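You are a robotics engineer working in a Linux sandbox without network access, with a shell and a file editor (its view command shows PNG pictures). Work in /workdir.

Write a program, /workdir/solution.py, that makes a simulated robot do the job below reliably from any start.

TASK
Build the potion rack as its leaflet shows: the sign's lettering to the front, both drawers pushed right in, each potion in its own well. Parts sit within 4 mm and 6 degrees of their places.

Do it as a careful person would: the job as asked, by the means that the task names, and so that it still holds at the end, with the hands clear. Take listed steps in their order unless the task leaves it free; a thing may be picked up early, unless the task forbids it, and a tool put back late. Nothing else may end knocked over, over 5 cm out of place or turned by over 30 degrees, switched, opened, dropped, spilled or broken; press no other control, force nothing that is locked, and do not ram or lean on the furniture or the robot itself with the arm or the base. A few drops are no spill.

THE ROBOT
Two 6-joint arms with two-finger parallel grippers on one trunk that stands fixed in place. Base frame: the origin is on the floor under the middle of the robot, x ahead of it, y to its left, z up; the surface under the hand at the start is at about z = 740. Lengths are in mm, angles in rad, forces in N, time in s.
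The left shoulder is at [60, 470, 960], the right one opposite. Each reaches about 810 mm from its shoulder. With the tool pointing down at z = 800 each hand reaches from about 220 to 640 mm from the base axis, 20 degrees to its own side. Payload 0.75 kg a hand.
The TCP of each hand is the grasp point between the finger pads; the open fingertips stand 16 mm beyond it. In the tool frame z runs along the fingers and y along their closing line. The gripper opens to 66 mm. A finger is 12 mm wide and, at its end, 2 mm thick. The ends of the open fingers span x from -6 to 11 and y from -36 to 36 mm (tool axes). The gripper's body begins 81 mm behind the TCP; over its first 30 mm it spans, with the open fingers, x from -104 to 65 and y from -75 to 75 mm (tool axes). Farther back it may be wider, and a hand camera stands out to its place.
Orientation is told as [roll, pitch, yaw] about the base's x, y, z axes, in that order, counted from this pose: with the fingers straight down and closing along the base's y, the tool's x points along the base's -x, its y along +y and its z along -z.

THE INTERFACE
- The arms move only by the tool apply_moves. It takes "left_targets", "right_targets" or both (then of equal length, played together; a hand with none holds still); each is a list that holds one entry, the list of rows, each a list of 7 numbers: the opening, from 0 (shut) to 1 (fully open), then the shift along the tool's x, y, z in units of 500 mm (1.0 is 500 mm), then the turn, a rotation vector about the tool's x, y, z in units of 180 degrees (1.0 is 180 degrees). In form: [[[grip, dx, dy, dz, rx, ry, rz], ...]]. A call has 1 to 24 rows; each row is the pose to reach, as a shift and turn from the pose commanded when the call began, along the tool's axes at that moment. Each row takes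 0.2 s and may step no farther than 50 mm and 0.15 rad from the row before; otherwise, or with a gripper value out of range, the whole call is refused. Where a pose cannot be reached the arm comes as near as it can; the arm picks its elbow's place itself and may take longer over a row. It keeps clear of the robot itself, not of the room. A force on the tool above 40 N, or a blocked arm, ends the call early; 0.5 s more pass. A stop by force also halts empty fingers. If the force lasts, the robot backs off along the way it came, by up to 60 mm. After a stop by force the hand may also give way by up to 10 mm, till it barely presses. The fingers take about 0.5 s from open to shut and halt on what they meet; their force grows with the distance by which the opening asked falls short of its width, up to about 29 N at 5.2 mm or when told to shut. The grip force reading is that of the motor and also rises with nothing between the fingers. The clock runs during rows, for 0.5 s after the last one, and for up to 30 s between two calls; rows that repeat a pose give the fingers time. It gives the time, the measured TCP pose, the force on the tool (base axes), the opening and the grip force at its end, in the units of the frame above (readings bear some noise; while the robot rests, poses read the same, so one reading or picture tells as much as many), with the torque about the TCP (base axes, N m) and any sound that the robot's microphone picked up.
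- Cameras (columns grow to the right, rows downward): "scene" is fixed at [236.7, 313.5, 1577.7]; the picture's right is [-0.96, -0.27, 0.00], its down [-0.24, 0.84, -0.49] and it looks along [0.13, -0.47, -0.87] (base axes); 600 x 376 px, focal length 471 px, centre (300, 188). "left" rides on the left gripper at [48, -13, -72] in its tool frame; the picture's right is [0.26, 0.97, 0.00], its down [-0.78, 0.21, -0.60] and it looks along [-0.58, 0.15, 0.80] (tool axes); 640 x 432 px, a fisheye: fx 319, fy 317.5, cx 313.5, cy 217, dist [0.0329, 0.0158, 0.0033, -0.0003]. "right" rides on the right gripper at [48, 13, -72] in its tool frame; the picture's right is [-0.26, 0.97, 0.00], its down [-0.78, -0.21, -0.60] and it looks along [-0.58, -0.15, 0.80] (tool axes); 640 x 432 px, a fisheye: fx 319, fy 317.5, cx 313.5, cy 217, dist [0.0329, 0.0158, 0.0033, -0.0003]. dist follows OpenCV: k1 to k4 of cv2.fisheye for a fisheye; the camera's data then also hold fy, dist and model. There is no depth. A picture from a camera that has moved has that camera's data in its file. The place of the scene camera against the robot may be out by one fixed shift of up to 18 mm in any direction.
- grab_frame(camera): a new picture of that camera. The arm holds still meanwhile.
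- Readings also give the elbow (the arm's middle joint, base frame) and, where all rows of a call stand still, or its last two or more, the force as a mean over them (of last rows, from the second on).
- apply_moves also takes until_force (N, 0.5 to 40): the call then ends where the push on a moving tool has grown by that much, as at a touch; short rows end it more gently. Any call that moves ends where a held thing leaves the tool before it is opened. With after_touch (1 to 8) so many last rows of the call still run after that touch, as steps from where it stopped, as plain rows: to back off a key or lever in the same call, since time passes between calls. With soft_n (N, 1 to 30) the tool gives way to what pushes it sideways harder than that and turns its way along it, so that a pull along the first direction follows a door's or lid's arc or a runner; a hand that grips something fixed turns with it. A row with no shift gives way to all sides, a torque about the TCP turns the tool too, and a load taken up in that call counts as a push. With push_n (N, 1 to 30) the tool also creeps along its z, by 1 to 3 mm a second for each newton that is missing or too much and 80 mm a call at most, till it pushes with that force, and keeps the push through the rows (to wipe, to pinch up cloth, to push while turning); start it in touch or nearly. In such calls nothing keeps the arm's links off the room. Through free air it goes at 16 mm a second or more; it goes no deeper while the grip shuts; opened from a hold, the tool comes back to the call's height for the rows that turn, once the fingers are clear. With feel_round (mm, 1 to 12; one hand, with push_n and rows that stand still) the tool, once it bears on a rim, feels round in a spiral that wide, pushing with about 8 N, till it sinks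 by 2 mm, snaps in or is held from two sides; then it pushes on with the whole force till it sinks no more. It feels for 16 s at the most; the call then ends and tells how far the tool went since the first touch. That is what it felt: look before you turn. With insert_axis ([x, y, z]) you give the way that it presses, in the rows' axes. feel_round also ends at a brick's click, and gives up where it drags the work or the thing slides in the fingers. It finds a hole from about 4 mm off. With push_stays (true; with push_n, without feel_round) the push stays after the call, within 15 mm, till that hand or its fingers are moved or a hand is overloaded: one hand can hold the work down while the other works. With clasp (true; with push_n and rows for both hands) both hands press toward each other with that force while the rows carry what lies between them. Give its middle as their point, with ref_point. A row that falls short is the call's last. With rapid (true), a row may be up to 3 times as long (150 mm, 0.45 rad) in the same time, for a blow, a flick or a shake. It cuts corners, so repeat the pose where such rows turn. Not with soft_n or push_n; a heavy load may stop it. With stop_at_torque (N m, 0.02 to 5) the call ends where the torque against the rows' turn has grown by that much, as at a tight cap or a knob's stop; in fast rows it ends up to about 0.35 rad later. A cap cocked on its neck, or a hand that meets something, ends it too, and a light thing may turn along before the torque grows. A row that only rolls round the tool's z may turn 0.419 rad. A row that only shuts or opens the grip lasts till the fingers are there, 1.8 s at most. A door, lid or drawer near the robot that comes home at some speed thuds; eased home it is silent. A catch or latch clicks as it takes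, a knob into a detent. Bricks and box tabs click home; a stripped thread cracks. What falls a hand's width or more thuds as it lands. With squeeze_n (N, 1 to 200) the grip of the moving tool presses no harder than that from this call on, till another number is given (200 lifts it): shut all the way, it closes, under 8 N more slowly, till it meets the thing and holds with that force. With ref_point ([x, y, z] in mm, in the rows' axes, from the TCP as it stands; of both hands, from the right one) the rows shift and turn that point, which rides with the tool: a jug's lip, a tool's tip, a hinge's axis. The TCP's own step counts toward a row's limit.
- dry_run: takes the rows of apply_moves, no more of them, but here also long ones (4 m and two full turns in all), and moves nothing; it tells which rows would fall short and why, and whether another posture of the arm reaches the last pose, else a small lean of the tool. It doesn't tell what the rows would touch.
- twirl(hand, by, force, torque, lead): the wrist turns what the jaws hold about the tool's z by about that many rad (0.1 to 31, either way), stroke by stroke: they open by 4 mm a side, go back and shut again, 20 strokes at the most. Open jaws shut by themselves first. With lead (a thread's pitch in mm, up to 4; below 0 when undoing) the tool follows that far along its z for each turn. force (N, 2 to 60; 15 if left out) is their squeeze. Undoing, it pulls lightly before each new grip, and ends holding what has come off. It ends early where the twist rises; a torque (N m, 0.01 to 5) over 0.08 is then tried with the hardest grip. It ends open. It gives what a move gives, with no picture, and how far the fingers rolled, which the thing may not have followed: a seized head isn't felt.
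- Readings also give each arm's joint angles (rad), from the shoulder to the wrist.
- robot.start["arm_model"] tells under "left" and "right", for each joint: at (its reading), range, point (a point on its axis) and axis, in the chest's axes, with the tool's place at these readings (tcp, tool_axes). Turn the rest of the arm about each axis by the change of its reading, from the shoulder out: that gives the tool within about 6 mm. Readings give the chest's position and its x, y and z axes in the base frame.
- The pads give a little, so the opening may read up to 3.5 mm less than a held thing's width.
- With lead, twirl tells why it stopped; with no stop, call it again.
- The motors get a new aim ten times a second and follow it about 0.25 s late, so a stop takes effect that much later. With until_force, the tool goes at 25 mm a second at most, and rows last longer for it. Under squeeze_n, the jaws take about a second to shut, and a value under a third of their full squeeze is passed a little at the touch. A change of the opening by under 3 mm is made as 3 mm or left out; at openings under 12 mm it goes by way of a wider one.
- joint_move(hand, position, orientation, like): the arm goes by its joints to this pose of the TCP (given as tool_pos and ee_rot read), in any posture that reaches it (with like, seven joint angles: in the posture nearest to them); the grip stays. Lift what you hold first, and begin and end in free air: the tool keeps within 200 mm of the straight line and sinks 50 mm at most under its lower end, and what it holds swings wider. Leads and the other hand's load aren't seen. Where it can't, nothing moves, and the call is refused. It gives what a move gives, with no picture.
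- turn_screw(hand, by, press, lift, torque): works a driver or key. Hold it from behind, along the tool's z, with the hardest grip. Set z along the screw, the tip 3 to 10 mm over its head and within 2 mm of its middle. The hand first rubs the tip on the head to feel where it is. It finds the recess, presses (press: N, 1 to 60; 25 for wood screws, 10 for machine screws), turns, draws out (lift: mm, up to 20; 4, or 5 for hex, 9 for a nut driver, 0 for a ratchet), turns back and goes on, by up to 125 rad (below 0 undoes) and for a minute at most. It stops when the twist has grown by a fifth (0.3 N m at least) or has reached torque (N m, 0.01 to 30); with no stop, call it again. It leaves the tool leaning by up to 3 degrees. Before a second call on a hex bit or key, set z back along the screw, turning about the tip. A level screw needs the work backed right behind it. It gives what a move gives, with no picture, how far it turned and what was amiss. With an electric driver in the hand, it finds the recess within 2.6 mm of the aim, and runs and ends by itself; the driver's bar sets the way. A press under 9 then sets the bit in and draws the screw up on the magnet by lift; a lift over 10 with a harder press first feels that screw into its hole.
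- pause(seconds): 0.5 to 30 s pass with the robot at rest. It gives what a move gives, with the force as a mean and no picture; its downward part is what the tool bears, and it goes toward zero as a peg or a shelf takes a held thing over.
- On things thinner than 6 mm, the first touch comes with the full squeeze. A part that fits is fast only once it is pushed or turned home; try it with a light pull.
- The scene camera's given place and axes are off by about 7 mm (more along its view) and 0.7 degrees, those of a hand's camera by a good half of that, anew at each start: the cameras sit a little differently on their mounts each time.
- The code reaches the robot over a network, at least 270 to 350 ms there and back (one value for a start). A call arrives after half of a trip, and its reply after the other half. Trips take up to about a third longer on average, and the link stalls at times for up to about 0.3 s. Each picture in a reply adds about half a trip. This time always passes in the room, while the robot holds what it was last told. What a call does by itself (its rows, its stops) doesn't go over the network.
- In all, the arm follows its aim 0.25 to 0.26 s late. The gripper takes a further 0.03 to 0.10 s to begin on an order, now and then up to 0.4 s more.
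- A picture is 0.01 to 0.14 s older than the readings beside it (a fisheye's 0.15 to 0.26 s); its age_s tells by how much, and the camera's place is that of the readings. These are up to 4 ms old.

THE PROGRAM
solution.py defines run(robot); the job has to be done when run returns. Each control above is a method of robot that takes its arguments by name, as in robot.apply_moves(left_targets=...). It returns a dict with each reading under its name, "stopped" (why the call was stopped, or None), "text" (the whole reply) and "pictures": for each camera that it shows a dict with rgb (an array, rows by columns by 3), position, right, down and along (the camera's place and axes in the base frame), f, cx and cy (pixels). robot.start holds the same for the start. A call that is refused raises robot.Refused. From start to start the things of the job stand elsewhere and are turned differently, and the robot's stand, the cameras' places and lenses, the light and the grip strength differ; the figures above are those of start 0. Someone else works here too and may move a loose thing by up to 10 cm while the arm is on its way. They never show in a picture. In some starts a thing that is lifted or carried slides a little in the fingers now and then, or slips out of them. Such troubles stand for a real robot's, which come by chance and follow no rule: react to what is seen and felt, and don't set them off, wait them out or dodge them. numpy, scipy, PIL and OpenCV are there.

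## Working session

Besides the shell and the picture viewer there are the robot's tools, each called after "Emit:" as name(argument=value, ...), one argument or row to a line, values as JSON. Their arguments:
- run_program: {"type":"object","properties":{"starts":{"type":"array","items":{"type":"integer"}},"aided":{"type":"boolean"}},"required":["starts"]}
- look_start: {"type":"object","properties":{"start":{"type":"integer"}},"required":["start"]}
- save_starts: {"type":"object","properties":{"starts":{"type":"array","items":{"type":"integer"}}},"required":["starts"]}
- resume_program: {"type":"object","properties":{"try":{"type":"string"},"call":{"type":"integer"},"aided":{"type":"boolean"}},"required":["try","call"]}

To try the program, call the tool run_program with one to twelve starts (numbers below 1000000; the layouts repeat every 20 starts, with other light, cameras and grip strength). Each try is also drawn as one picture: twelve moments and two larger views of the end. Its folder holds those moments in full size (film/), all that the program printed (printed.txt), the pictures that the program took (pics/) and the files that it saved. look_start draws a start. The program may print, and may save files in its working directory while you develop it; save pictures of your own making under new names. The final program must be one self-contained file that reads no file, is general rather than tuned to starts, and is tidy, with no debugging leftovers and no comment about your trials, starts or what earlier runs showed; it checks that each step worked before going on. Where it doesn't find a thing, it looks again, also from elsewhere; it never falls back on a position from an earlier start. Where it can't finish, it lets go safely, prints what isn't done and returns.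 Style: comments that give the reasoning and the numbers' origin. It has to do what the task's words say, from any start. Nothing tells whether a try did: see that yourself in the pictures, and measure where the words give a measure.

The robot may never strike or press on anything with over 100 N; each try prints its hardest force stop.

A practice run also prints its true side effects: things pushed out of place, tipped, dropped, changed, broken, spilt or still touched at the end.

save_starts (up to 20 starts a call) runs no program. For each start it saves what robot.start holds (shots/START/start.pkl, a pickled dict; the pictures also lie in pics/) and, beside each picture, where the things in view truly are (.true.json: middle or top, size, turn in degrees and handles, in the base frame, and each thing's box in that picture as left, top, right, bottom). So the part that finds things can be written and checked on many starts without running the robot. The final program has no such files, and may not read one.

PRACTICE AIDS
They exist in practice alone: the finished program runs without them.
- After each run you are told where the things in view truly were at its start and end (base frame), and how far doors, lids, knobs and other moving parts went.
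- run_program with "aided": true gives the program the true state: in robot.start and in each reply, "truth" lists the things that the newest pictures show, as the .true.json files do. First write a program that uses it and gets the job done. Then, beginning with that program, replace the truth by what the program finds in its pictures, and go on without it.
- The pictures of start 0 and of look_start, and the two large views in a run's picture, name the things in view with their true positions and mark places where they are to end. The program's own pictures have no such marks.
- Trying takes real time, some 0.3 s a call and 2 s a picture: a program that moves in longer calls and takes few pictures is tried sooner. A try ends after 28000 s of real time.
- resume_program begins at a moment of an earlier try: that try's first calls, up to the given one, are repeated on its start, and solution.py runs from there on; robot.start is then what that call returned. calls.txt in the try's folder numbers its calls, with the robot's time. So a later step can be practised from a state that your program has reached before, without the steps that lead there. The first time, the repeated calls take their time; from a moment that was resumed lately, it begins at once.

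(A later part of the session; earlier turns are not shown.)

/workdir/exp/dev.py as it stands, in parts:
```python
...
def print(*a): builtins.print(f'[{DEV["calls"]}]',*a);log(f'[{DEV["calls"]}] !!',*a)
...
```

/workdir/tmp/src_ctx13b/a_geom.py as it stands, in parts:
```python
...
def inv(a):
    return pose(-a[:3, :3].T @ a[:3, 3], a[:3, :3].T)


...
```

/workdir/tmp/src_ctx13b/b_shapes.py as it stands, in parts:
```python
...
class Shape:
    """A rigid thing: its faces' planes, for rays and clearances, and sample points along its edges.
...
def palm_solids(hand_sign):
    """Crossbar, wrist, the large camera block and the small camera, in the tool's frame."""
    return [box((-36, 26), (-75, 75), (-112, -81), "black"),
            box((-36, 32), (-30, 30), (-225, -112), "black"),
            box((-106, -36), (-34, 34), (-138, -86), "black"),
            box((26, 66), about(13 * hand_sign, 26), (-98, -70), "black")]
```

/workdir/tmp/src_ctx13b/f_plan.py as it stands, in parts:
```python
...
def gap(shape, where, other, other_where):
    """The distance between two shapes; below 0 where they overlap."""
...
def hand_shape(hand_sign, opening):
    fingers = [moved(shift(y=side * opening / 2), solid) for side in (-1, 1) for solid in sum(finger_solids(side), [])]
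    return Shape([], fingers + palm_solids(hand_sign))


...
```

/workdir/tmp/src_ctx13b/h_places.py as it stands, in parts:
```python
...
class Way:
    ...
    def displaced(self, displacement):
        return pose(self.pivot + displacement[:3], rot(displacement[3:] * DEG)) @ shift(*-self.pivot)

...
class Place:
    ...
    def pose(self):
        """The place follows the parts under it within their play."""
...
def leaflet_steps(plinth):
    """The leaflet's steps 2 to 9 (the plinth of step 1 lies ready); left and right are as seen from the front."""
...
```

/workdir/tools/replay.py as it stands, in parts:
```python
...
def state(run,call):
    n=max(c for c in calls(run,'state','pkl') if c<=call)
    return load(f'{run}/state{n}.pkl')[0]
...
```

```bash
cd /workdir; cat src/b_shapes.py
```

```text
from a_geom import *

# ----------------------------------------------------------------------------
# Shapes of the kit and of the gripper, built from convex solids
# ----------------------------------------------------------------------------

# Colours of faces that look up and of upright ones, as the hand cameras show them in neutral
# light. Slots and wells are drawn as flat patches of their own, darker colour.
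COLOURS = {
    "board": ((202, 151, 92), (110, 75, 38)),
    "mat": ((108, 152, 113), (108, 152, 113)),
    "bench": ((222, 180, 120), (130, 100, 62)),
    "plinth": ((209, 143, 98), (95, 52, 26)),
    "slot": ((62, 32, 20), (62, 32, 20)),
    "green": ((92, 128, 92), (50, 72, 45)),
    "wood": ((248, 206, 143), (132, 99, 58)),
    "floor": ((190, 157, 111), (132, 99, 58)),
    "hole": ((80, 57, 32), (80, 57, 32)),
    "well": ((155, 122, 80), (155, 122, 80)),
    "purple": ((150, 110, 175), (72, 43, 76)),
    "sign": ((96, 87, 78), (45, 34, 25)),
    "label": ((265, 245, 200), (142, 112, 72)),
    "cork": ((218, 168, 102), (148, 106, 56)),
    "red potion": ((195, 48, 35), (143, 38, 22)),
    "yellow potion": ((232, 183, 30), (170, 125, 18)),
    "green potion": ((68, 158, 52), (55, 105, 30)),
    "blue potion": ((62, 95, 180), (56, 66, 115)),
    "black": ((45, 42, 40), (35, 32, 30)),
}
MATERIAL = {name: index for index, name in enumerate(COLOURS)}
PATCH = 0.02  # thickness of a flat patch: it only has to win against the face under it


def box(x, y, z, material):
    """A solid is two or more rings of corners, joined point by point, and a material."""
    ring = [(x[0], y[0]), (x[1], y[0]), (x[1], y[1]), (x[0], y[1])]
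    return [(*p, z[0]) for p in ring], [(*p, z[1]) for p in ring], material


def about(middle, width):
    return middle - width / 2, middle + width / 2


def lathe(profile, material, at=(0, 0), corners=20):
    """A solid of revolution about z, from pairs of radius and height."""
    angles = np.arange(corners) * 2 * np.pi / corners
    ring = np.stack([np.cos(angles), np.sin(angles), 0 * angles], 1)
    return *(ring * radius + (*at, z) for radius, z in profile), material


def moved(where, solid):
    return *(apply(where, ring) for ring in solid[:-1]), solid[-1]


class Shape:
    """A rigid thing: its faces' planes, for rays and clearances, and sample points along its edges.

    Rough solids hide what lies behind them and are kept clear of, but their edges are not measured.
    """

    def __init__(self, solids, rough=(), spacing=3.0):
        planes, first, materials, corners, edges, wires = [], [], [], [], [], []
        for index, (*rings, material) in enumerate([*solids, *rough]):
            points, start = np.vstack(rings).astype(float), len(corners)
            numbers = np.arange(len(points)).reshape(len(rings), -1).tolist()
            faces = [numbers[0], numbers[-1]]
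            faces += [[a[k - 1], a[k], b[k], b[k - 1]] for a, b in zip(numbers, numbers[1:]) for k in range(len(a))]
            first.append(len(planes))
            materials.append(MATERIAL[material])
            corners.extend(points)
            bordering = {}
            for face in faces:
                middle = points[face].mean(0)
                normal = unit(np.cross(points[face] - middle, np.roll(points[face], -1, 0) - middle).sum(0))
                normal *= np.sign(normal @ (middle - points.mean(0)))
                planes.append([*normal, -normal @ middle])
                for pair in zip(face, face[1:] + face[:1]):
                    bordering.setdefault(tuple(sorted(pair)), []).append(normal)
            for (a, b), normals in bordering.items():
                length = np.linalg.norm(points[a] - points[b])
                wires.extend(np.linspace(points[a], points[b], int(length / 7) + 2))
                samples = int(min(length / spacing, 10 + length / (3 * spacing)) + 0.5) if index < len(solids) else 0
                edges += [(start + a, start + b, (k + 0.5) / samples, index, *normals[0], *normals[1])
                          for k in range(samples)]
        self.planes, self.first = np.array(planes), np.array(first)
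        self.materials, self.corners = np.array(materials), np.array(corners)
        self.wires = np.array(wires)[np.unique(np.round(np.array(wires) / 3), axis=0, return_index=True)[1]]
        self.is_rough = np.arange(len(first)) >= len(solids)
        self.low, self.high = self.corners.min(0), self.corners.max(0)
        self.middle, self.radius = (self.low + self.high) / 2, np.linalg.norm(self.high - self.low) / 2
        edges = np.array(edges).reshape(-1, 10)
        self._set_edges(edges)
        self._set_edges(edges[self._showing(edges[:, 3].astype(int))])

    def _set_edges(self, edges):
        self.edges = edges
        a, b = self.corners[edges[:, 0].astype(int)], self.corners[edges[:, 1].astype(int)]
        self.points, self.tangents = a + (b - a) * edges[:, 2:3], unit(b - a)
        self.normals = edges[:, 4:7], edges[:, 7:10]

    def _showing(self, owners):
        """Drops the seams where two solids of one material merge into a flat face."""
        first, second = self.normals
        filled = np.ones(len(owners), int)
        for a, b in (1, 1), (1, -1), (-1, 1):
            inside = self.gaps(self.points + 0.004 * (a * first + b * second)) < 0
            filled += (inside & (self.materials == self.materials[owners, None])).any(1)
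        return filled % 2 == 1

    def gaps(self, points):
        """Each point's distance from each solid (never overrated); below 0 inside it."""
        return np.maximum.reduceat(points @ self.planes[:, :3].T + self.planes[:, 3], self.first, axis=1)

    def cast(self, origin, rays):
        """The depth at which each ray enters the shape, the solid and the face's normal there."""
        slope = rays.astype(np.float32) @ self.planes[:, :3].T.astype(np.float32)
        slope[slope == 0] = 1e-9
        depth = -(self.planes[:, :3] @ origin + self.planes[:, 3]).astype(np.float32) / slope
        entries = np.where(slope < 0, depth, -np.inf)
        enter = np.maximum.reduceat(entries, self.first, axis=1)
        leave = np.minimum.reduceat(np.where(slope > 0, depth, np.inf), self.first, axis=1)
        enter[(enter > leave) | (enter < 0)] = np.inf
        solid = enter.argmin(1)
        nearest = enter[np.arange(len(rays)), solid]
        return nearest, solid, self.planes[(entries == nearest[:, None]).argmax(1), :3]


# All of the kit's measures were taken from close hand-camera pictures. Every part is described
# as it stands in the finished rack: x to the back, y to the left, z up from its lowest face.

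PLAY = 0.8  # by so much slots, holes and wells are wider than what goes into them
PLATE = 8.0  # thickness of the sides and the divider
PLINTH_TOP = 20.0
SIDE_Y, WELL_Y = 66.0, 28.0
WELL_FLOOR = 5.0  # the wood left under a well


def plinth_solids():
    """Three slots take the plates' tabs, and a rib stops the drawers."""
    patch = PLINTH_TOP, PLINTH_TOP + PATCH
    return [box((-80, 80), (-95, 95), (0, PLINTH_TOP), "plinth"),
            box((23, 28), (-58, 58), (PLINTH_TOP, 30), "plinth"),
            box(about(-13, 44 + PLAY), about(0, PLATE + PLAY), patch, "slot"),
            *(box(about(5, 70 + PLAY), about(y, PLATE + PLAY), patch, "slot") for y in (-SIDE_Y, SIDE_Y))]


def side_solids():
    """The tab, two steps and the post, then the treads' two pegs and the prongs of the sign's fork."""
    outline = (((-36, 34), (0, 14)), ((-56, -12), (14, 50)), ((-12, 32), (14, 92)), ((32, 56), (14, 152)),
               ((-42, -28), (50, 62)), ((2, 16), (92, 104)), ((32, 40.6), (152, 164)), ((47.4, 56), (152, 164)))
    return [box(x, about(0, PLATE), z, "green") for x, z in outline]


def divider_solids():
    return [box((-22, 22), about(0, PLATE), (0, 14), "green"), box((-35, 35), about(0, PLATE), (14, 49), "green")]


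def tread_solids():
    top, bottom = (14, 14 + PATCH), (-PATCH, 0)
    return [box((-21, 21), (-83, 83), (0, 14), "wood"),
            *(box(about(0, 14 + PLAY), about(y, PLATE + PLAY), z, "hole")
              for y in (-SIDE_Y, SIDE_Y) for z in (top, bottom)),
            *(lathe([(11.8, z) for z in top], "well", (0, y), 12) for y in (-WELL_Y, WELL_Y))]


def sign_solids():
    """The top is half an ellipse. Two notches straddle the sides' posts."""
    angles = np.linspace(0, np.pi, 11)
    outline = [(88, 8), *zip(88 * np.cos(angles), 25.5 + 14.5 * np.sin(angles)), (-88, 8)]
    notch = about(SIDE_Y, PLATE + PLAY)
    return [([(-3, y, z) for y, z in outline], [(3, y, z) for y, z in outline], "sign"),
            *(box((-3, 3), y, (0, 8), "sign") for y in ((-88, -notch[1]), (-notch[0], notch[0]), (notch[1], 88))),
            box((-3 - PATCH, -3), (-55, 55), (5, 32), "label")]


def drawer_solids():
    """Three walls, the floor, the front and its knob."""
    forward = shift(z=18) @ turn(EY, 90)
    return [box((-25, 42.5), (-28.5, -25.5), (0, 31), "wood"),
            box((-25, 42.5), (25.5, 28.5), (0, 31), "wood"),
            box((39.5, 42.5), (-25.5, 25.5), (0, 31), "wood"),
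            box((-25, 39.5), (-25.5, 25.5), (0, 3.5), "floor"),
            box((-29.7, -25), (-28.5, 28.5), (0, 34), "purple"),
            moved(forward, lathe(((6, -42.5), (6, -36)), "wood", corners=14)),
            moved(forward, lathe(((3, -36), (3, -29.7)), "wood", corners=12))]


def potion_solids(name):
    """Body, neck, lip and cork."""
    return [lathe(((11, 0), (11, 28), (9.1, 32.8), (6, 36.5), (4.3, 37.6)), name),
            lathe(((4.3, 37.6), (4.3, 42.9)), name, corners=14),
            lathe(((4.3, 42.9), (5.6, 43.7)), name, corners=14),
            lathe(((3.5, 43.7), (4.3, 50)), "cork", corners=14)]


# The pairs of rails on the board: the plate that they hold upright, their middle, its yaw and their length.
RAILS = (("side", 30, 244, 90, 80), ("side", 90, 256, 90, 80), ("divider", 60, 148, 0, 52), ("sign", 93, -222, 0, 180))


def board_solids():
    """The board, with its rails and the stops at the plinth's corners."""
    rails = []
    for name, x, y, yaw, length in RAILS:
        where, half = shift(x, y) @ turn(EZ, yaw + 90 * (name == "sign")), 6 if name == "sign" else 7
        rails += [moved(where, box(about(0, length), about(side * half, 5), (0, 12), "wood")) for side in (-1, 1)]
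    stops = [box(about(x * 73, 28), about(y * 88, 28), (0, 8), "wood") for x in (-1, 1) for y in (-1, 1)]
    return [box((-175, 125), (-330, 330), (-8, 0), "board")], rails + stops


def unexplored_solids():
    """Where loose parts may stand before they have been seen; a side, the tallest, is 164 mm high."""
    return [box((-200, 140), (-360, 360), (0, 170), "wood")]


def ground_solids():
    return [box((-210, 160), (-270, 270), (-9, -8), "mat"), box((-230, 420), (-900, 550), (-50, -9), "bench")]


def surroundings_solids():
    """Room that is left alone, in the rack's frame: the bench and a towel's place."""
    return [box((-260, 420), (-700, 700), (-60, -9), "wood"), box((40, 240), (-640, -345), (-9, 70), "wood")]


def leaflet_solids(width):
    """The room of the leaflet, from the middle of its foot: an A3 card that leans back by 1 in 2."""
    return [(*(box((z / 2, 280), about(0, width), (z, z), "wood")[0] for z in (0, 280)), "wood")]


def stand_solids():
    """The robot's own stand and the arms' bases, from between the shoulders.

    The robot keeps its hands off an edge that is 115 mm ahead and 127 below; 10 mm are added to spare.
    """
    return [box((-400, 125), (-800, 800), (-300, -117), "black"),
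            *(box((-100, 100), about(y, 200), (-117, 60), "black") for y in (-470, 470))]


def finger_solids(side):
    """One finger in the tool's frame with the gripper shut: the measured wedge and the rough rest."""
    def ring(x, y, z):
        return [(a, side * b, c) for a, b, c in box(x, y, (z, z), "black")[0]]

    end, middle = ring((-0.6, 9.3), (-0.3, 1.3), 16), ring((-13.2, 16.8), (3.1, 15.9), -20)
    knuckle = ring((-27, 27), (5, 27), -50)
    return [(end, middle, "black")], [(middle, knuckle, "black"),
                                      (ring((-31, 33), (5, 29), -50), ring((-31, 33), (5, 29), -81), "black")]


def palm_solids(hand_sign):
    """Crossbar, wrist, the large camera block and the small camera, in the tool's frame."""
    return [box((-36, 26), (-75, 75), (-112, -81), "black"),
            box((-36, 32), (-30, 30), (-225, -112), "black"),
            box((-106, -36), (-34, 34), (-138, -86), "black"),
            box((26, 66), about(13 * hand_sign, 26), (-98, -70), "black")]
```

```bash
cd /workdir; cat src/h_places.py | sed -n 1,116p; cat > tmp/g516.py <<'E'
from replay import *
np.set_printoptions(precision=1,suppress=True,linewidth=200)
b=state('runs/047_start516',524)
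steps=leaflet_steps(b.plinth);pl={p.title:p for s in steps for p in s}['green potion']
arm=[a for a in b.arms if a.held][0];part=arm.held
for way in pl.ways:
  if np.allclose(way.entry,[-1.6,-1.6,7,-4.9,4.9,0],atol=.1):
    for d in ([-2.3,-0.6,7.5,-5,4.7,0.3],[0.6,4.6,7.7,-5.1,4.6,0.3],[0,0,3,-5,4.7,0],[0,0,0,0,0,0]):
        tool=pl.pose@way.displaced(np.array(d,float))@inv(part.local)
        T=inv(b.plinth.pose)@tool
        print(d,T[:3,3],T[:3,2]*10,T[:3,0]*10)
        for k,s in enumerate(palm_solids(arm.kinematics.hand_sign)):
            sh=Shape([],[s]);print('   palm',k,[(o.name,round(gap(sh,tool,o.shape,o.pose),1)) for o in b.parts if o is not part and gap(sh,tool,o.shape,o.pose)<20])
        sh=hand_shape(arm.kinematics.hand_sign,21);print('   all',[(o.name,round(gap(sh,tool,o.shape,o.pose),1)) for o in b.parts if o is not part and gap(sh,tool,o.shape,o.pose)<20])
print(part.local.round(2),arm.grasp.tool.round(2))
E
./py tmp/g516.py
```

```text
from g_route import *

# ----------------------------------------------------------------------------
# The places in the rack and the ways into them
# ----------------------------------------------------------------------------


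class Way:
    """How a part is felt into an opening with 0.4 mm of play a side, by a hand that is steady to 1 mm.

    The part comes in tilted and a little aside, so that one corner is sure to dip into the opening. Dragged
    under a light push, that corner meets the opening's wall just as the rest of the part is free to drop in.
    A displacement is the pivot's shift from its place (mm) and the part's turn (degrees, a rotation vector).
    entry is the displacement at the first touch, and end the one at which the fingers let go. Each sweep
    is a direction, the shift to be reached along it, and the depth that ends it sooner. swing is the
    direction of one more sweep that is made without the push.
    """

    def __init__(self, pivot, entry, sweeps, end=(0, 0, 0, 0, 0, 0), inward=-EZ, swing=None):
        self.pivot, self.entry, self.end = (np.array(vector, float) for vector in (pivot, entry, end))
        self.sweeps, self.inward, self.swing = sweeps, inward, swing
        self.steps = [self.displaced(displacement) for displacement in (self.before(20), self.entry, self.end)]

    def before(self, mm):
        return self.entry - np.concatenate([self.inward * mm, np.zeros(3)])

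    def displaced(self, displacement):
        return pose(self.pivot + displacement[:3], rot(displacement[3:] * DEG)) @ shift(*-self.pivot)

    def displacement(self, displaced):
        return np.concatenate([apply(displaced, self.pivot) - self.pivot, rotvec(displaced[:3, :3]) / DEG])

    def flaw(self, arm, pinch):
        """Pressing on a corner twists the part in the fingers the more, the farther off to the side they hold it.
        A drag toward the arm's shoulder turns that joint's friction round, and the light push gets heavy."""
        outward = unit(EX + arm.kinematics.hand_sign * EY)
        heavy = np.mean([1 - direction @ outward for direction, *_ in self.sweeps])
        return (np.linalg.norm(np.cross(pinch - self.pivot, self.inward)) / 40) ** 2 + heavy


def plate_ways(front, back):
    """One end of the tab dips into the slot, is drawn across it, and then along it to the slot's end.

    The other end is 9.5 mm higher, which keeps it off the rim meanwhile: there it would stick.
    """
    tilt = np.arcsin(9.5 / (back - front)) / DEG
    return [Way((x, 0, 0), (-4 * end, -1.8 * side, 14, -3 * side, tilt * end, 0), [(side * EY, 3, 4)], swing=end * EX)
            for x, end in ((front, -1), (back, 1)) for side in (-1, 1)]


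def tread_ways(height):
    """The front edge is low. The sides lean by 3.3 degrees in their slots before the holes slide on the pegs."""
    return [Way((0, 0, 0), (-2, -1.3 * side, 12.6, 0, -7, 0), [(side * EY, 1.5 + height / 17, 4), (EX, 1.5, 4)],
                (0, 0, 1.2, 0, -2.5, 0)) for side in (-1, 1)]


def sign_ways():
    """First its notches drop over the forks' back prongs. Then it is drawn forward, into the forks:
    under a drag the other way the rack would tip."""
    return [Way((-3, 0, 0), (3.5, -2.5 * side, 19.5, 0, -10, 0), [(side * EY, 2.5 + 164 / 17, 4), (-EX, 2.5, 11)])
            for side in (-1, 1)]


def drawer_ways():
    """One back corner leads. 40 mm short of home the drawer stands firmly, and the fingers are still outside."""
    return [Way((42.5, 28.5 * side, 0), (-68, -2.2 * side, 2.5, 0, 0, -6 * side), [(side * EY, 2.5, 5)],
                (-42, 0, 1, 0, 0, 0), EX) for side in (-1, 1)]


def potion_ways():
    return [Way(11 * toward, (*(-2.2 * toward[:2]), 7, *(7 * np.cross(EZ, toward))), [(toward, 2.5, 4)])
            for toward in (unit(EX + EY), unit(EX - EY))]


# How far each kind of part can be from its place while it sits in it: mm along and degrees about x, y and z.
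PLAYS = {"side": (0.4, 0.4, 0.1, 3.5, 0.3, 0.7), "divider": (0.4, 0.4, 0.1, 3.5, 0.3, 1),
         "tread": (0.8, 5, 0.5, 0.4, 1, 0.7), "sign": (1.2, 8, 0.5, 0.4, 4, 0.8),
         "drawer": (0.8, 1, 0.2, 0.3, 0.3, 1.5), "potion": (1.5, 3, 0.5, 2, 2, 0.1)}


class Place:
    """Where a part belongs, in the plinth's frame, and the places of the parts that it sits on."""

    def __init__(self, plinth, title, at, ways, supports=()):
        self.plinth, self.title, self.local, self.ways, self.supports = plinth, title, shift(*at), ways, supports
        self.name = title if "potion" in title else title.split()[-1]
        self.play, self.part = np.multiply(PLAYS[title.split()[-1]], (1, 1, 1, DEG, DEG, DEG)), None

    @property
    def pose(self):
        """The place follows the parts under it within their play."""
        plinth, strays = self.plinth.pose, []
        for support in self.supports:
            if support.part:
                shape = support.part.shape
                nearest = np.clip((inv(support.local) @ self.local)[:3, 3], shape.low, shape.high)
                strays.append(apply(inv(plinth) @ support.part.pose, nearest) - apply(support.local, nearest))
        return plinth @ shift(*np.mean(strays or [np.zeros(3)], axis=0)) @ self.local


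def leaflet_steps(plinth):
    """The leaflet's steps 2 to 9 (the plinth of step 1 lies ready); left and right are as seen from the front."""
    def both(titles, x, y, z, ways, supports=()):
        return [Place(plinth, title, (x, y * side, z), ways, supports) for title, side in zip(titles, (1, -1))]

    sides = both(("left side", "right side"), 6, SIDE_Y, 6, plate_ways(-36, 34))
    lower = Place(plinth, "lower tread", (-29, 0, 56), tread_ways(48), sides)
    upper = Place(plinth, "upper tread", (15, 0, 98), tread_ways(90), sides)
    return [sides,
            [Place(plinth, "divider", (-13, 0, 6), plate_ways(-22, 22))],
            [lower],
            [upper],
            [Place(plinth, "sign", (50, 0, 150), sign_ways(), sides)],
            both(("left drawer", "right drawer"), -19.5, 33, PLINTH_TOP, drawer_ways()),
            both(("blue potion", "green potion"), 15, WELL_Y, 98 + WELL_FLOOR, potion_ways(), [upper]),
            both(("red potion", "yellow potion"), -29, WELL_Y, 56 + WELL_FLOOR, potion_ways(), [lower])]
[-2.3, -0.6, 7.5, -5, 4.7, 0.3] [  8.6 -23.6 144.2] [ 1.8 -0.8 -9.8] [9.8 0.2 1.7]
   palm 0 []
   palm 1 []
   palm 2 []
   palm 3 []
   all [('side', np.float64(14.7)), ('tread', np.float64(14.3)), ('sign', np.float64(13.5))]
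[0.6, 4.6, 7.7, -5.1, 4.6, 0.3] [ 11.4 -18.3 144.4] [ 1.8 -0.8 -9.8] [9.8 0.2 1.8]
   palm 0 []
   palm 1 []
   palm 2 []
   palm 3 []
   all [('side', np.float64(12.3)), ('tread', np.float64(14.8)), ('sign', np.float64(11.0))]
[0, 0, 3, -5, 4.7, 0] [ 10.8 -22.9 139.7] [ 1.8 -0.8 -9.8] [9.8 0.1 1.7]
   palm 0 []
   palm 1 []
   palm 2 []
   palm 3 []
   all [('side', np.float64(12.6)), ('tread', np.float64(9.9)), ('sign', np.float64(11.1))]
[0, 0, 0, 0, 0, 0] [  8.1 -25.8 135.3] [ 2.6  0.1 -9.7] [ 9.7 -0.1  2.6]
   palm 0 []
   palm 1 []
   palm 2 []
   palm 3 []
   all [('side', np.float64(17.4)), ('tread', np.float64(6.5)), ('sign', np.float64(16.8))]
[[ 1.  -0.   0.3 -1.6]
 [-0.  -1.  -0.   2.4]
 [ 0.3  0.  -1.  32.9]
 [ 0.   0.   0.   1. ]] [[ 1.   0.   0.3 -7.1]
 [ 0.  -1.   0.   0. ]
 [ 0.3  0.  -1.  30.5]
 [ 0.   0.   0.   1. ]]
```

```bash
cd /workdir; grep -n "side:\|tread:\|sign:\|DOUBT\|SOUND\|STOPPED" runs/047_start516/log.txt | awk '{print $2,$4,$(NF-2),$(NF-1),$NF}' | sed -n 1,70p | tr '\n' ';' | cut -c1-3500; echo; sed -n 770,830p runs/047_start516/log.txt | grep -v "lean\|sweep" | cut -c1-200
```

```text
look291 marks=27,0.99 1.2 -2.6] DOUBT:sign;look293 marks=31,0.99 0.6 -2.5] DOUBT:sign;look485 marks=236,0.85 -0. -1.5] side:22,0.50;look505 marks=246,0.82 -0.8 -0.6] side:16,0.30;look544 marks=242,0.85 -0.2 -1.8] side:27,0.41;look562 marks=244,0.87 -0.4 -1.4] side:23,0.45;look579 marks=234,0.87 -1.1 -0.8] side:16,0.32;look622 marks=220,0.85 -1.4 -1.4] side:19,0.36;look641 marks=226,0.84 -1.6 -0.6] side:23,0.43;look872 marks=229,0.84 -1.3 -0.7] side:26,0.47;look891 marks=236,0.81 0. ] side:27,0.46;look909 marks=241,0.79 -0. ] side:28,0.44;look997 marks=234,0.82 -0.9 1.7] side:29,0.41;look1148 marks=345,0.87 green potion:23,0.19 tread:41,0.43;look1150 marks=326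,0.86 green potion:24,0.17 tread:38,0.42;look1167 marks=346,0.85 green potion:27,0.19 tread:31,0.29;look1170 marks=348,0.86 green potion:25,0.15 tread:30,0.36;look1172 marks=319,0.86 green potion:23,0.22 tread:40,0.44;look1189 marks=348,0.83 green potion:23,0.21 tread:29,0.21;look1209 marks=341,0.81 green potion:27,0.18 tread:31,0.36;look1225 marks=348,0.87 green potion:28,0.28 tread:22,0.27;look1227 marks=326,0.85 green potion:27,0.29 tread:39,0.41;look1245 marks=337,0.88 green potion:28,0.33 tread:23,0.31;look1248 marks=348,0.86 green potion:25,0.20 tread:28,0.28;look1250 marks=322,0.85 green potion:23,0.20 tread:43,0.36;look1267 marks=354,0.87 green potion:24,0.16 tread:24,0.34;look1269 marks=325,0.85 green potion:27,0.41 tread:35,0.33;look1286 marks=344,0.84 green potion:27,0.25 tread:27,0.38;look1306 marks=307,0.57 potion:27,0.29 tread:15,0.13 sign:130,0.38;look1308 marks=310,0.58 side:29,0.49 tread:24,0.14 sign:98,0.32;look1322 marks=291,0.56 side:28,0.29 tread:28,0.00 sign:77,0.44;look1326 marks=423,0.69 potion:35,0.14 side:27,0.15 tread:66,0.24;look1329 marks=350,0.72 potion:31,0.21 side:26,0.15 tread:33,0.34;look1331 marks=314,0.70 potion:34,0.26 side:24,0.21 tread:35,0.28;look1343 marks=300,0.71 1.1] side:21,0.37 tread:24,0.17;look1346 marks=348,0.71 potion:31,0.19 side:27,0.19 tread:37,0.36;look1348 marks=327,0.77 0.7] side:21,0.38 tread:39,0.41;look1360 marks=320,0.78 -1.8 0.7] tread:26,0.31;look1363 marks=303,0.70 potion:26,0.29 side:23,0.22 tread:34,0.37;look1365 marks=312,0.76 potion:32,0.33 side:18,0.33 tread:28,0.35;look1377 marks=264,0.55 potion:19,0.18 tread:19,0.11 sign:93,0.30;look1380 marks=322,0.73 potion:32,0.43 side:24,0.41 tread:32,0.36;look1382 marks=321,0.78 -1.9 0.8] side:18,0.34;look1395 marks=271,0.52 tread:15,0.49 tread:18,0.16 sign:96,0.24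;look1399 marks=440,0.72 1.2] side:35,0.35 tread:88,0.35;look1402 marks=352,0.78 1.4] side:21,0.23 tread:33,0.42;look1404 marks=298,0.78 0.6] side:15,0.34 tread:26,0.39;look1417 marks=262,0.63 potion:17,0.10 tread:17,0.23 sign:87,0.46;look1420 marks=302,0.75 1.4] side:22,0.22 tread:31,0.41;look1423 marks=340,0.73 0.5] side:15,0.34 tread:105,0.48;look1426 marks=352,0.74 potion:29,0.35 side:27,0.30 tread:30,0.41;look1428 marks=304,0.76 green potion:33,0.35 tread:26,0.47;look1440 marks=257,0.56 potion:16,0.09 tread:15,0.07 sign:88,0.28;look1443 marks=357,0.73 potion:25,0.37 side:23,0.17 tread:25,0.37;look1445 marks=316,0.76 1.2] side:20,0.40 tread:35,0.48;look1458 marks=267,0.54 potion:17,0.35 tread:16,0.12 sign:99,0.24;look1461 marks=322,0.75 potion:27,0.42 side:22,0.23 tread:32,0.39;look1463 marks=303,0.78 -0.9 1.6] side:15,0.41;look1474 marks=263,0.61 potion:17,0.36 tread:18,0.17 sign:92,0.41;look1477 marks=367,0.76 0.3] side:23,0.22 tread:28,0.37;look1479 marks=309,0.79 0.5] side:20,0.20 tread:25,0.43;look1491 mark

   look1044 r marks=273,0.91 hand[-0.  -0.2 -0.1  0.   0.  -0. ] green potion=36,0.75 w=20.4 slid[0.6 2. ] at[ 15.7 -28.1 107.    0.5  -1.3  -0.2] err[ 0.1 -0.3 -1. ]
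   look1051 r marks=271,0.91 hand[-0.1 -0.1  0.1 -0.1 -0.  -0. ] green potion=36,0.78 w=20.4 slid[0.6 2. ] at[ 15.5 -29.3 106.9   0.7  -1.2  -0.3] err[ 0.   0.4 -1.1]
    seating green potion -> True [ 0.2  0.8  4.1  1.  -2.  -0.4]
   look1055 r marks=451,0.93 hand[ 0.4  0.5 -0.6 -0.   0.   0. ] green potion=42,0.86 at[ 14.8 -29.2 101.8  -1.    0.5   0. ] err[ 1.   0.2 -1.2]
== checkpoint 1055
   look1058 r marks=865,0.89 hand[ 9.7 -1.9 -2.3 -0.3 -0.7 -0.2]
   refit green potion 2 views 111,0.94 moved[-0.3 -0.6 -0.7 -0.4  0.5 -5.4] err[ 0.9 -0.1  0.2] 0s
   sits green potion True [-0.6 -1.9  0.2 -1.8  1.  -5.4]
[1058] settle_in green potion [-0.6 -1.9  0.2 -1.8  1.  -5.4]
== checkpoint 1058
[1058] pick_up blue potion R 0.5 p[ 0 0 21] z[-4 8 -5] cam[ 2 -4 -9] str367
   look1061 r marks=162,0.93 hand[ 5.2 -0.5 -1.7  0.  -2.1  0.2] blue potion=88,0.98 at[-126.6 -301.5    0.4    0.2    0.5 -111.7] err[0.4 1.3 0.4]
   look1065 r marks=136,0.99 hand[ 0.1  0.2 -0.6 -0.2 -0.2  0.1] blue potion=87,0.98 at[-126.4 -301.8    0.6    0.2    0.7 -111.6] err[0.7 0.9 0.6]
[1070] !! the fingers missed the blue potion
== checkpoint 1070
[1070] pick_up blue potion R 0.3 p[ 0 0 21] z[-3 6 -7] cam[-3 6 7] str344
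   look1073 r marks=34,0.93 hand[ 5.7 -2.2 -0.1  0.9  1.   0.1] blue potion=70,0.94 at[-127.2 -304.     0.7   -0.1   -0.1 -115. ] err[1.8 2.  0.7]
   look1077 r marks=22,0.92 hand[ 0.8 -1.3 -0.5 -0.1  0.  -0.2] blue potion=71,0.94 at[-127.1 -304.5    0.8   -0.2   -0.2 -115.2] err[2.  1.6 0.8]
   look1084 r marks=19,0.93 hand[ 0.  -0.2 -0.3  0.  -0.1 -0. ] blue potion=44,0.94 w=20.4 slid[2.9 2.1] at[-124.8 -301.5   33.2    0.8    1.9  110.9] err[2.8 1.9 1.2]
[1084] seat blue potion R 3.2 p[ 0 0 21] z[ 7 1 -7] cam[7 1 7] str511 pivot[7.8 7.8 0. ] entry[-1.6 -1.6  7.  -4.9  4.9  0. ]
   look1089 r marks=381,0.90 hand[-0.2 -3.8 -4.6  0.   0.5 -0.4] blue potion=45,0.82 w=20.2 slid[2.9 2.1] at[  7.7  27.5 133.4  -5.1   4.5  -0. ] err[ 0.7 -0.3  0.2]
   look1091 r marks=323,0.91 hand[-0.2 -0.2 -0.2  0.   0.  -0.1] blue potion=36,0.79 w=20.2 slid[2.8 2.1] at[ 10.   22.2 112.1  -4.7   5.4  -0.5] err[ 0.4  0.3 -0.1]
   look1106 r marks=311,0.78 hand[-1.   0.4 -0.7 -0.   0.2  0.1] blue potion=46,0.78 w=20.2 slid[2.8 3.3] at[ 16.7  29.1 111.9  -5.6   0.4   0.4] err[-0.1 -0.5  0.8] green potion:43,0.43
[1107] !!     seating blue potion -> False [-1.4 -6.3 24.8 -5.4  0.2 -0.1]
   look1109 r marks=408,0.90 hand[ 1.1 -0.2  0.4 -0.1 -0.3 -0.1] blue potion=49,0.84 w=20.4 slid[2.8 3.5] at[ 10.7  27.2 131.6  -5.3   5.   -0.1] err[ 0.9 -0.5  0.4]
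   look1111 r marks=315,0.91 hand[-0.1  0.1  0.2  0.   0.1  0.1] blue potion=42,0.76 w=20.4 slid[2.7 3.8] at[ 12.2  22.2 112.7  -5.    4.7  -0.4] err[ 1.3 -0.7  0.5]
   look1125 r marks=312,0.93 hand[-0.3  0.4 -0.2  0.2  0.1  0. ] blue potion=45,0.86 w=20.2 slid[2.7 3.5] at[ 15.2  29.  111.8  -5.5   4.3   0.3] err[ 1.  -1.6  0.6]
[1126] !!     seating blue potion -> False [-3.2 -5.5 23.5 -5.2  4.2 -0.3]
   look1128 r marks=386,0.92 hand[ 0.4 -0.8 -0.1 -0.1 -0.1 -0.1] blue potion=53,0.86 w=20.4 slid[2.7 3. ] at[ 10.1  26.2 128.9  -5.4   5.8  -0.6] err[ 0.6 -0.5  0.7]
   look1130 r marks=315,0.92 hand[-0.4  0.1 -0.2  0.   0.1 -0. ] blue potion=44,0.83 w=20.4 slid[2.7 3.3] at[ 11.9  22.9 112.8  -5.6   4.2  -0. ] err[ 0.7 -0.7  0.6]
```

```bash
cd /workdir; cat src/i_act.py; cat src/e_bench.py
```

```text
from h_places import *

# ----------------------------------------------------------------------------
# Taking a part, passing it on and setting it down
# ----------------------------------------------------------------------------


def travel(bench, arm, tool):
    """Brings the hand to a true pose along a path that clears everything."""
    arm.resync()
    path = plan_path(bench, arm, arm.error.joints_for(tool))
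    if path is None:
        raise NoWay(f"no free path for the {arm.name} arm")
    arm.trim[:] = 0
    arm.play(path)


def park(bench, arm):
    """High and off to its own side, out of the other arm's way."""
    parked = pose(arm.kinematics.shoulder + (250, -20 * arm.kinematics.hand_sign, 60), FINGERS_DOWN)
    if apart(arm.hand.pose, parked)[0] > 60:
        travel(bench, arm, parked)


def viewpoint(bench, arm, target, direction, distance):
    """The rating and the tool's pose for a view of the target from about that direction and distance."""
    random = np.random.default_rng(0)
    strays = random.normal(0, 0.25, (60, 3)) * np.linspace(0, 1.5, 60)[:, None]
    directions = unit(unit(np.asarray(direction, float)) + strays)
    cameras = []
    for along in directions:
        right = unit(np.cross(along, (0.1, 1, 0)))
        camera = pose(target - along * distance, np.column_stack([right, np.cross(along, right), along]))
        cameras += [camera @ turn(EZ, roll) for roll in range(0, 360, 20)]
    # The fingers fill the lower half of the picture, so the target is put 15 degrees above the middle.
    tools = np.array(cameras) @ turn(EX, -15) @ inv(arm.camera.local)
    flaws = posture_flaw(arm, tools) + 10 * (1 - np.array(cameras)[:, :3, 2] @ directions[0])
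    for k in np.argsort(flaws)[:40]:
        if flaws[k] < np.inf and room_at(bench, arm, arm.error.joints_for(tools[k])) > 22:
            return flaws[k], tools[k]
    return np.inf, None


def sight(bench, arm, part):
    bench.look(arm, part)
    if bench.astray:
        raise Mishap(f"the {arm.name} hand's camera doesn't see the rack where it was")
    for other in bench.parts:
        if other.doubtful and (other is part or other.place):
            raise Mishap(f"the {other.name} isn't where it was")


def close_on(bench, part, hold):
    """Comes at the part along the fingers, checking its place twice on the way, and shuts them on it."""
    arm, grasp = hold.arm, hold.grasp

    def tool(back):
        return part.pose @ hold.twin @ grasp.tool @ hold.skew @ shift(z=-back)

    arm.opening = grasp.wide
    part.failures[arm, grasp] += 1  # until it has worked
    planned = tool(0)
    travel(bench, arm, tool(STAND_OFF))
    for _ in range(2):
        sight(bench, arm, part)
        moved_off = max(np.divide(apart(planned, tool(0)), (8, 8))) > 1
        if part.parent is None and (moved_off or any(other.doubtful for other in bench.parts)):
            raise Mishap(f"things have moved, so the grasp of the {part.name} has to be planned anew")
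        if part.support[0] < 10:
            raise Mishap(f"the {arm.name} hand's camera can't see the {part.name}")
        arm.settle(tool(NEAR_OFF), 1.5, 1.0, 3)
    arm.move(tool(0), 8)
    if apart(arm.hand.pose, tool(0))[0] < 6:
        arm.settle(tool(0), 1.5, 1.0, 2)
        arm.grip(0)
    if not grasp.fits(arm.width):
        arm.grip(min(arm.width + 6, grasp.wide))
        arm.move(arm.hand.pose @ shift(z=-STAND_OFF), 10)
        raise Mishap(f"the fingers missed the {part.name}")
    part.failures[arm, grasp] -= 1


def hold_fast(part, hold):
    """The pads square the part up. What the hand missed its aim by in their plane remains."""
    arm, pinch = hold.arm, hold.grasp.tool @ shift(*PINCH)
    arm.held, arm.grasp = part, hold.grasp
    missed = to_twist(inv(part.pose @ hold.twin @ pinch) @ arm.hand.pose @ shift(*PINCH)) * (1, 0, 1, 0, 1, 0)
    part.attach(arm.hand, pinch @ from_twist(missed) @ shift(*-PINCH), PINCH)
    part.leave_place()


def has_slid(arm):
    """Whether the part has left its grasp by more than the plan's clearances allow. If so, notes the real grasp."""
    grasp, real = arm.grasp, inv(arm.held.local)
    if max(np.divide(apart(grasp.tool, real), (4, 5))) < 1:
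        return False
    arm.grasp = Grasp(real, grasp.width, grasp.flaw, grasp.seating_flaw)
    return True


def let_go(arm):
    """Opens the fingers a little and draws them back the way they came."""
    part, where = arm.held, arm.held.pose
    arm.held = None
    if part.parent is arm.hand:
        part.lay(where, 1.5, 2)
    arm.grip(arm.grasp.loose)
    arm.move(arm.hand.pose @ shift(z=-STAND_OFF), 10)


def pick_up(bench, part, hold):
    arm = hold.arm
    park(bench, bench.other(arm))
    close_on(bench, part, hold)
    part.origin = part.pose @ hold.twin
    hold_fast(part, hold)
    arm.move(shift(z=LIFT) @ arm.hand.pose, 8)
    sight(bench, arm, part)


def hand_over(bench, part, giver, taker, meeting):
    travel(bench, giver, meeting @ inv(part.local))
    sight(bench, giver, part)
    part.doubt = part.doubt + spread(3, 1, shift(*part.shape.middle))  # the two hands' errors differ by about so much
    close_on(bench, part, taker)
    hold_fast(part, taker)
    let_go(giver)
    sight(bench, taker.arm, part)
    park(bench, giver)


def put_down(bench, arm, spot):
    part = arm.held
    travel(bench, arm, shift(z=LIFT) @ spot @ inv(part.local))
    sight(bench, arm, part)
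    arm.move(shift(z=6) @ spot @ inv(part.local), 10)
    postures = arm.line(spot @ inv(part.local), 2)
    arm.play(postures)
    arm.play(postures[-1:], force=-2 * EZ)
    let_go(arm)
    part.lay(shift(z=spot[2, 3] - part.pose[2, 3]) @ part.pose, 2, 3)
    sight(bench, arm, part)


def lay_aside(bench, arm):
    """Sets a held part down at a free spot, upright or else flat; if its grasp allows neither, where it came from."""
    part = arm.held
    flat = sorted(RESTS, key=lambda rest: np.ptp(apply(rest, part.shape.corners)[:, 2]))[:2]
    for rest in RESTS[:part.kind in STANDS_ALONE] + flat:
        for spot in itertools.islice(free_spots(bench, part, rest), 60):
            for hold in pickups(bench, part, spot, [(arm, arm.grasp)]):
                return put_down(bench, arm, spot @ hold.twin)
    travel(bench, arm, shift(z=LIFT) @ part.origin @ inv(part.local))
    lower_to_touch(arm)
    part.doubtful = True


def drag_clear(bench, part):
    """Drags a part that no grasp gets at into the open, by the shut fingertips on its top. False if there's no way."""
    arm, tool, drag = plan_drag(bench, part)
    if arm is None:
        return False
    park(bench, bench.other(arm))
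    arm.opening, planned = PEEP, part.pose
    travel(bench, arm, shift(z=STAND_OFF) @ tool)
    sight(bench, arm, part)
    arm.grip(0)
    tool = shift(*(part.pose - planned)[:3, 3]) @ tool
    arm.settle(shift(z=8) @ tool, 1.5, 1.0, 3)
    arm.play(arm.line(tool, 3))
    # A dragging hand lags by about 8 mm. The friction of this push stays under the 10 N that shift the board.
    # The shoulder's own friction lightens the push on a way outward, and adds to it on a way inward.
    push = 6 + 3 * unit(drag) @ unit((tool[:3, 3] - arm.kinematics.shoulder) * (1, 1, 0))
    arm.play([arm.q] * 3 + arm.line(shift(*drag + 8 * unit(drag)) @ tool, 4), force=-push * EZ)
    part.drags.append((apply(part.pose, part.shape.middle), drag))
    part.lay(shift(*drag) @ part.pose, 8, 8)
    part.doubtful = bench.astray = True  # if the part has snagged, the board has come along
    arm.move(shift(z=STAND_OFF) @ arm.hand.pose, 10)
    return True


def lower_to_touch(arm):
    """Lowers a held part, however it sits in the fingers, until it bears on something, and lets go."""
    try:
        arm.move(shift(z=BOARD_LEVEL - arm.hand.pose[2, 3]) @ arm.hand.pose, 4, until_force=8)
    except Mishap:
        pass  # that was the touch
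    let_go(arm)
from d_arm import *

# ----------------------------------------------------------------------------
# What stands on the bench, and looking at it
# ----------------------------------------------------------------------------

SHAPES = {"side": Shape(side_solids()), "divider": Shape(divider_solids()), "tread": Shape(tread_solids()),
          "sign": Shape(sign_solids()), "drawer": Shape(drawer_solids()), "plinth": Shape(plinth_solids()),
          "board": Shape(*board_solids()), "surroundings": Shape([], surroundings_solids()),
          "ground": Shape([], ground_solids()), "stand": Shape([], stand_solids()),
          "unexplored": Shape([], unexplored_solids()), "leaflet": Shape([], leaflet_solids(450)),
          "leaflet's range": Shape([], leaflet_solids(960)),
          **{name: Shape(potion_solids(name), spacing=2.2) for name in COLOURS if "potion" in name}}
BOARD_LEVEL = 749.0  # the task gives the bench as 740 high; the board and the mat under it add 9 mm
UNSWUNG = 0.62  # seen edge on, a plate that has swung round in the fingers still matches half of its edge points
# In the order of the search: what is found no longer misleads it, so the most striking parts come first.
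KIT = ("red potion", "yellow potion", "green potion", "blue potion", "drawer", "drawer", "side", "side", "divider",
       "sign", "tread", "tread")


class Part(Body):
    """A part of the kit. drift is how far it may stray between two looks, as a covariance."""

    def __init__(self, name):
        super().__init__(name, np.eye(4), SHAPES[name])
        self.kind = name.split()[-1]
        self.drift = self.place = self.origin = None
        self.support, self.doubtful = (0, 0.0), False
        self.failures = collections.Counter()  # by arm and grasp
        self.drags = []  # where its middle was before each one, and the shift that was meant

    def lay(self, where, mm, degrees):
        """It lies on something level, so its height and tilt are known best."""
        level = inv(where) @ shift(*apply(where, self.shape.middle))
        self.put(where, None, spread((mm, mm, mm / 3), (degrees / 3, degrees / 3, degrees), level))
        self.drift = spread((0.25, 0.25, 0.05), (0.1, 0.1, 0.25), level)

    def relabel(self, twin):
        """Takes as its frame another one in which it looks the same."""
        self.local, effect = self.local @ twin, twist_map(inv(twin))
        self.origin = None if self.origin is None else self.origin @ twin
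        self.doubt, self.drift = effect @ self.doubt @ effect.T, effect @ self.drift @ effect.T

    def keep_to_place(self):
        """A part that has been built in can only be within its play; that makes it a landmark, too."""
        home, play = self.place.plinth.pose @ self.place.local, self.place.play
        stray = np.clip(to_twist(inv(home) @ self.pose), -play, play)
        self.put(home @ from_twist(stray), None, np.diag(play / 2.5) ** 2)

    def leave_place(self):
        if self.place:
            self.place.part = self.place = None

    def attach(self, hand, tool, pinch):
        """Between flat pads it turns easily, slides seldom, and can hardly tilt."""
        self.local, self.parent = inv(tool), hand
        self.doubt = spread((1, 0.5, 0.7), (1.5, 2.5, 1.5), tool @ shift(*pinch))
        self.drift = spread((0.3, 0.2, 0.15), (0.4, 3, 0.4), tool @ shift(*pinch))


class Bench:
    def __init__(self, robot):
        self.robot = robot
        self.arms = [Arm(robot, "left"), Arm(robot, "right")]
        self.casts, self.last_view, self.vain_efforts = {}, None, 0
        self.astray = False  # whether the hands' bearings on the rack are in doubt
        # The plinth is the anchor: all other poses, the hands' too, are measured against it.
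        # Until it has been seen, it only marks the middle of the arms' reach.
        self.plinth = Body("plinth", shift(480, 0, BOARD_LEVEL), SHAPES["plinth"])
        self.board = Body("board", np.eye(4), SHAPES["board"], self.plinth)
        self.surroundings = Body("surroundings", np.eye(4), SHAPES["surroundings"], self.plinth)
        self.unexplored = Body("unexplored", np.eye(4), SHAPES["unexplored"], self.plinth)
        # The leaflet's foot is 15 to 100 mm behind the board. It is only measured if a part has fallen near it.
        self.leaflet = Body("leaflet", shift(140, 0, -9), SHAPES["leaflet's range"], self.plinth)
        self.parts, self.missing = [], [Part(name) for name in KIT]

    def other(self, arm):
        return self.arms[1 - self.arms.index(arm)]

    def obstacles(self, but=None):
        """A missing part may still be where it was last seen."""
        unsure = {self.unexplored if part.drift is None else part for part in self.missing}
        return [body for body in [*self.things, *unsure, self.surroundings, self.leaflet, self.stand] if body is not but]

    @property
    def stand(self):
        left, right = (arm.kinematics.shoulder + arm.error.state[12:15] for arm in self.arms)
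        return Body("stand", pose((left + right) / 2, rot(EZ * (right - left)[0] / (left - right)[1])), SHAPES["stand"])

    @property
    def things(self):
        return [self.board, self.plinth, *self.parts]

    @property
    def landmarks(self):
        return [self.board, self.plinth, *(part for part in self.parts if part.place)]

    @property
    def bodies(self):
        return self.things + [body for arm in self.arms for body in arm.bodies]

    def calibrate_camera(self, arm, picture):
        """The fingers' outlines tell how the camera sits on its mount. A crease can pass for one, hence the tries."""
        arm.camera.doubt, tries = spread((2.8, 2.8, 5.5), 0.3), []
        for _ in range(8):
            fit = Fit([View(picture, arm.camera)], arm.fingers, arm.fingers).run()
            tries.append((fit.support(*arm.fingers)[1], arm.camera.local))
            fit.restore(fit.priors)
        arm.camera.local, arm.camera.doubt = best_rated(tries)[1], None

    def picture(self, arm):
        return self.robot.grab_frame(camera=arm.name)["pictures"][arm.name]

    def view(self, arm, picture=None):
        return View(picture or self.picture(arm), arm.camera, self.casts.get(arm, np.zeros(3)))

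    def fit(self, arm, view):
        """Fits the hand, the board (loose by 1 mm against the plinth) and all parts to a picture of that hand."""
        self.board.local, self.board.doubt = np.eye(4), spread((0.7, 0.7, 0), (0, 0, 0.3))
        arm.hand.local, arm.hand.doubt = arm.error.true_pose(arm.q), arm.error.doubt_at(arm.q)
        fit = Fit([view], self.bodies, self.things).run(balance=True)
        arm.hand.doubt = None
        return fit

    def keep(self, arm, fit):
        arm.error.learn(arm.q, arm.hand.local, fit.doubt_of(arm.hand))
        self.casts[arm] = fit.views[0].cast
        for part in self.parts:
            part.doubt = fit.doubt_of(part) + part.drift
            if part.place:
                part.keep_to_place()

    def look(self, arm, part=None, picture=None):
        """Takes a picture, learns from it, and marks the parts that should show in it and don't.

        The given part is the one that matters now; it is also sought a little way from where it was.
        """
        view = self.view(arm, picture)
        fit = self.fit(arm, view)
        count, share = fit.support(*self.landmarks)
        if count >= 15 and share < 0.7:
            fit.restore(fit.priors)
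            arm.error.unsettle(arm.q)
            fit = max(fit, self.fit(arm, view), key=lambda one: one.support(*self.landmarks)[1])
            fit.restore(fit.results)
        if part and fit.misses(part, 0.75):
            fit = self._seek_near(arm, view, fit, part)
        self.astray = part is not None and count >= 30 and fit.support(*self.landmarks)[1] < 0.35
        if self.astray:
            fit.restore(fit.priors)
        else:
            self.keep(arm, fit)
        for other in self.parts:
            if other is part:
                may_swing = part is arm.held and part.kind != "potion"
                part.doubtful, part.support = fit.misses(part, UNSWUNG if may_swing else 0.45), fit.support(part)
            elif not (other.parent or self.astray) and fit.misses(other, *((0.15, 60) if other.place else (0.3, 25))):
                other.doubtful = True
        to_camera = twist_map(inv(arm.camera.local))
        self.last_view = view.freeze(arm.fingers, to_camera @ fit.doubt_of(arm.hand) @ to_camera.T + spread(0.7, 0.1))
        return self.last_view

    def _seek_near(self, arm, view, fit, part):
        """Tries poses up to a centimetre off, and gives the fit anew if one is clearly better."""
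        if part.parent is arm.hand:
            slack = spread((3, 0, 3), 0, inv(part.local))  # only along the pads
        else:
            slack = spread(3, 3, shift(*part.shape.middle))
        doubt, wider = part.doubt, 6 * part.drift + slack
        part.local = fit.priors[fit.unknowns.index(part)]
        count, share = refit(part, [view], self.bodies, wider, wider, 4)
        found = part.local
        part.doubt = doubt
        fit.restore(fit.results)
        if share < max(fit.support(part)[1] + 0.15, 0.6) or merit(count, share) < max(merit(*fit.support(part)), 0) + 4:
            return fit
        part.local, part.doubt = found, part.drift + slack / 9
        return self.fit(arm, view)

    def in_vain(self, reason):
        """Searches and last resorts draw at random, so one that comes to nothing is worth a few more goes."""
        self.vain_efforts += 1
        raise (Mishap if self.vain_efforts < 4 else Stuck)(reason)

    def lose(self, part):
        self.parts.remove(part)
        self.missing.append(part)
        part.doubtful = False
        part.leave_place()

    def regain(self, part):
        self.missing.remove(part)
        self.parts.append(part)
```

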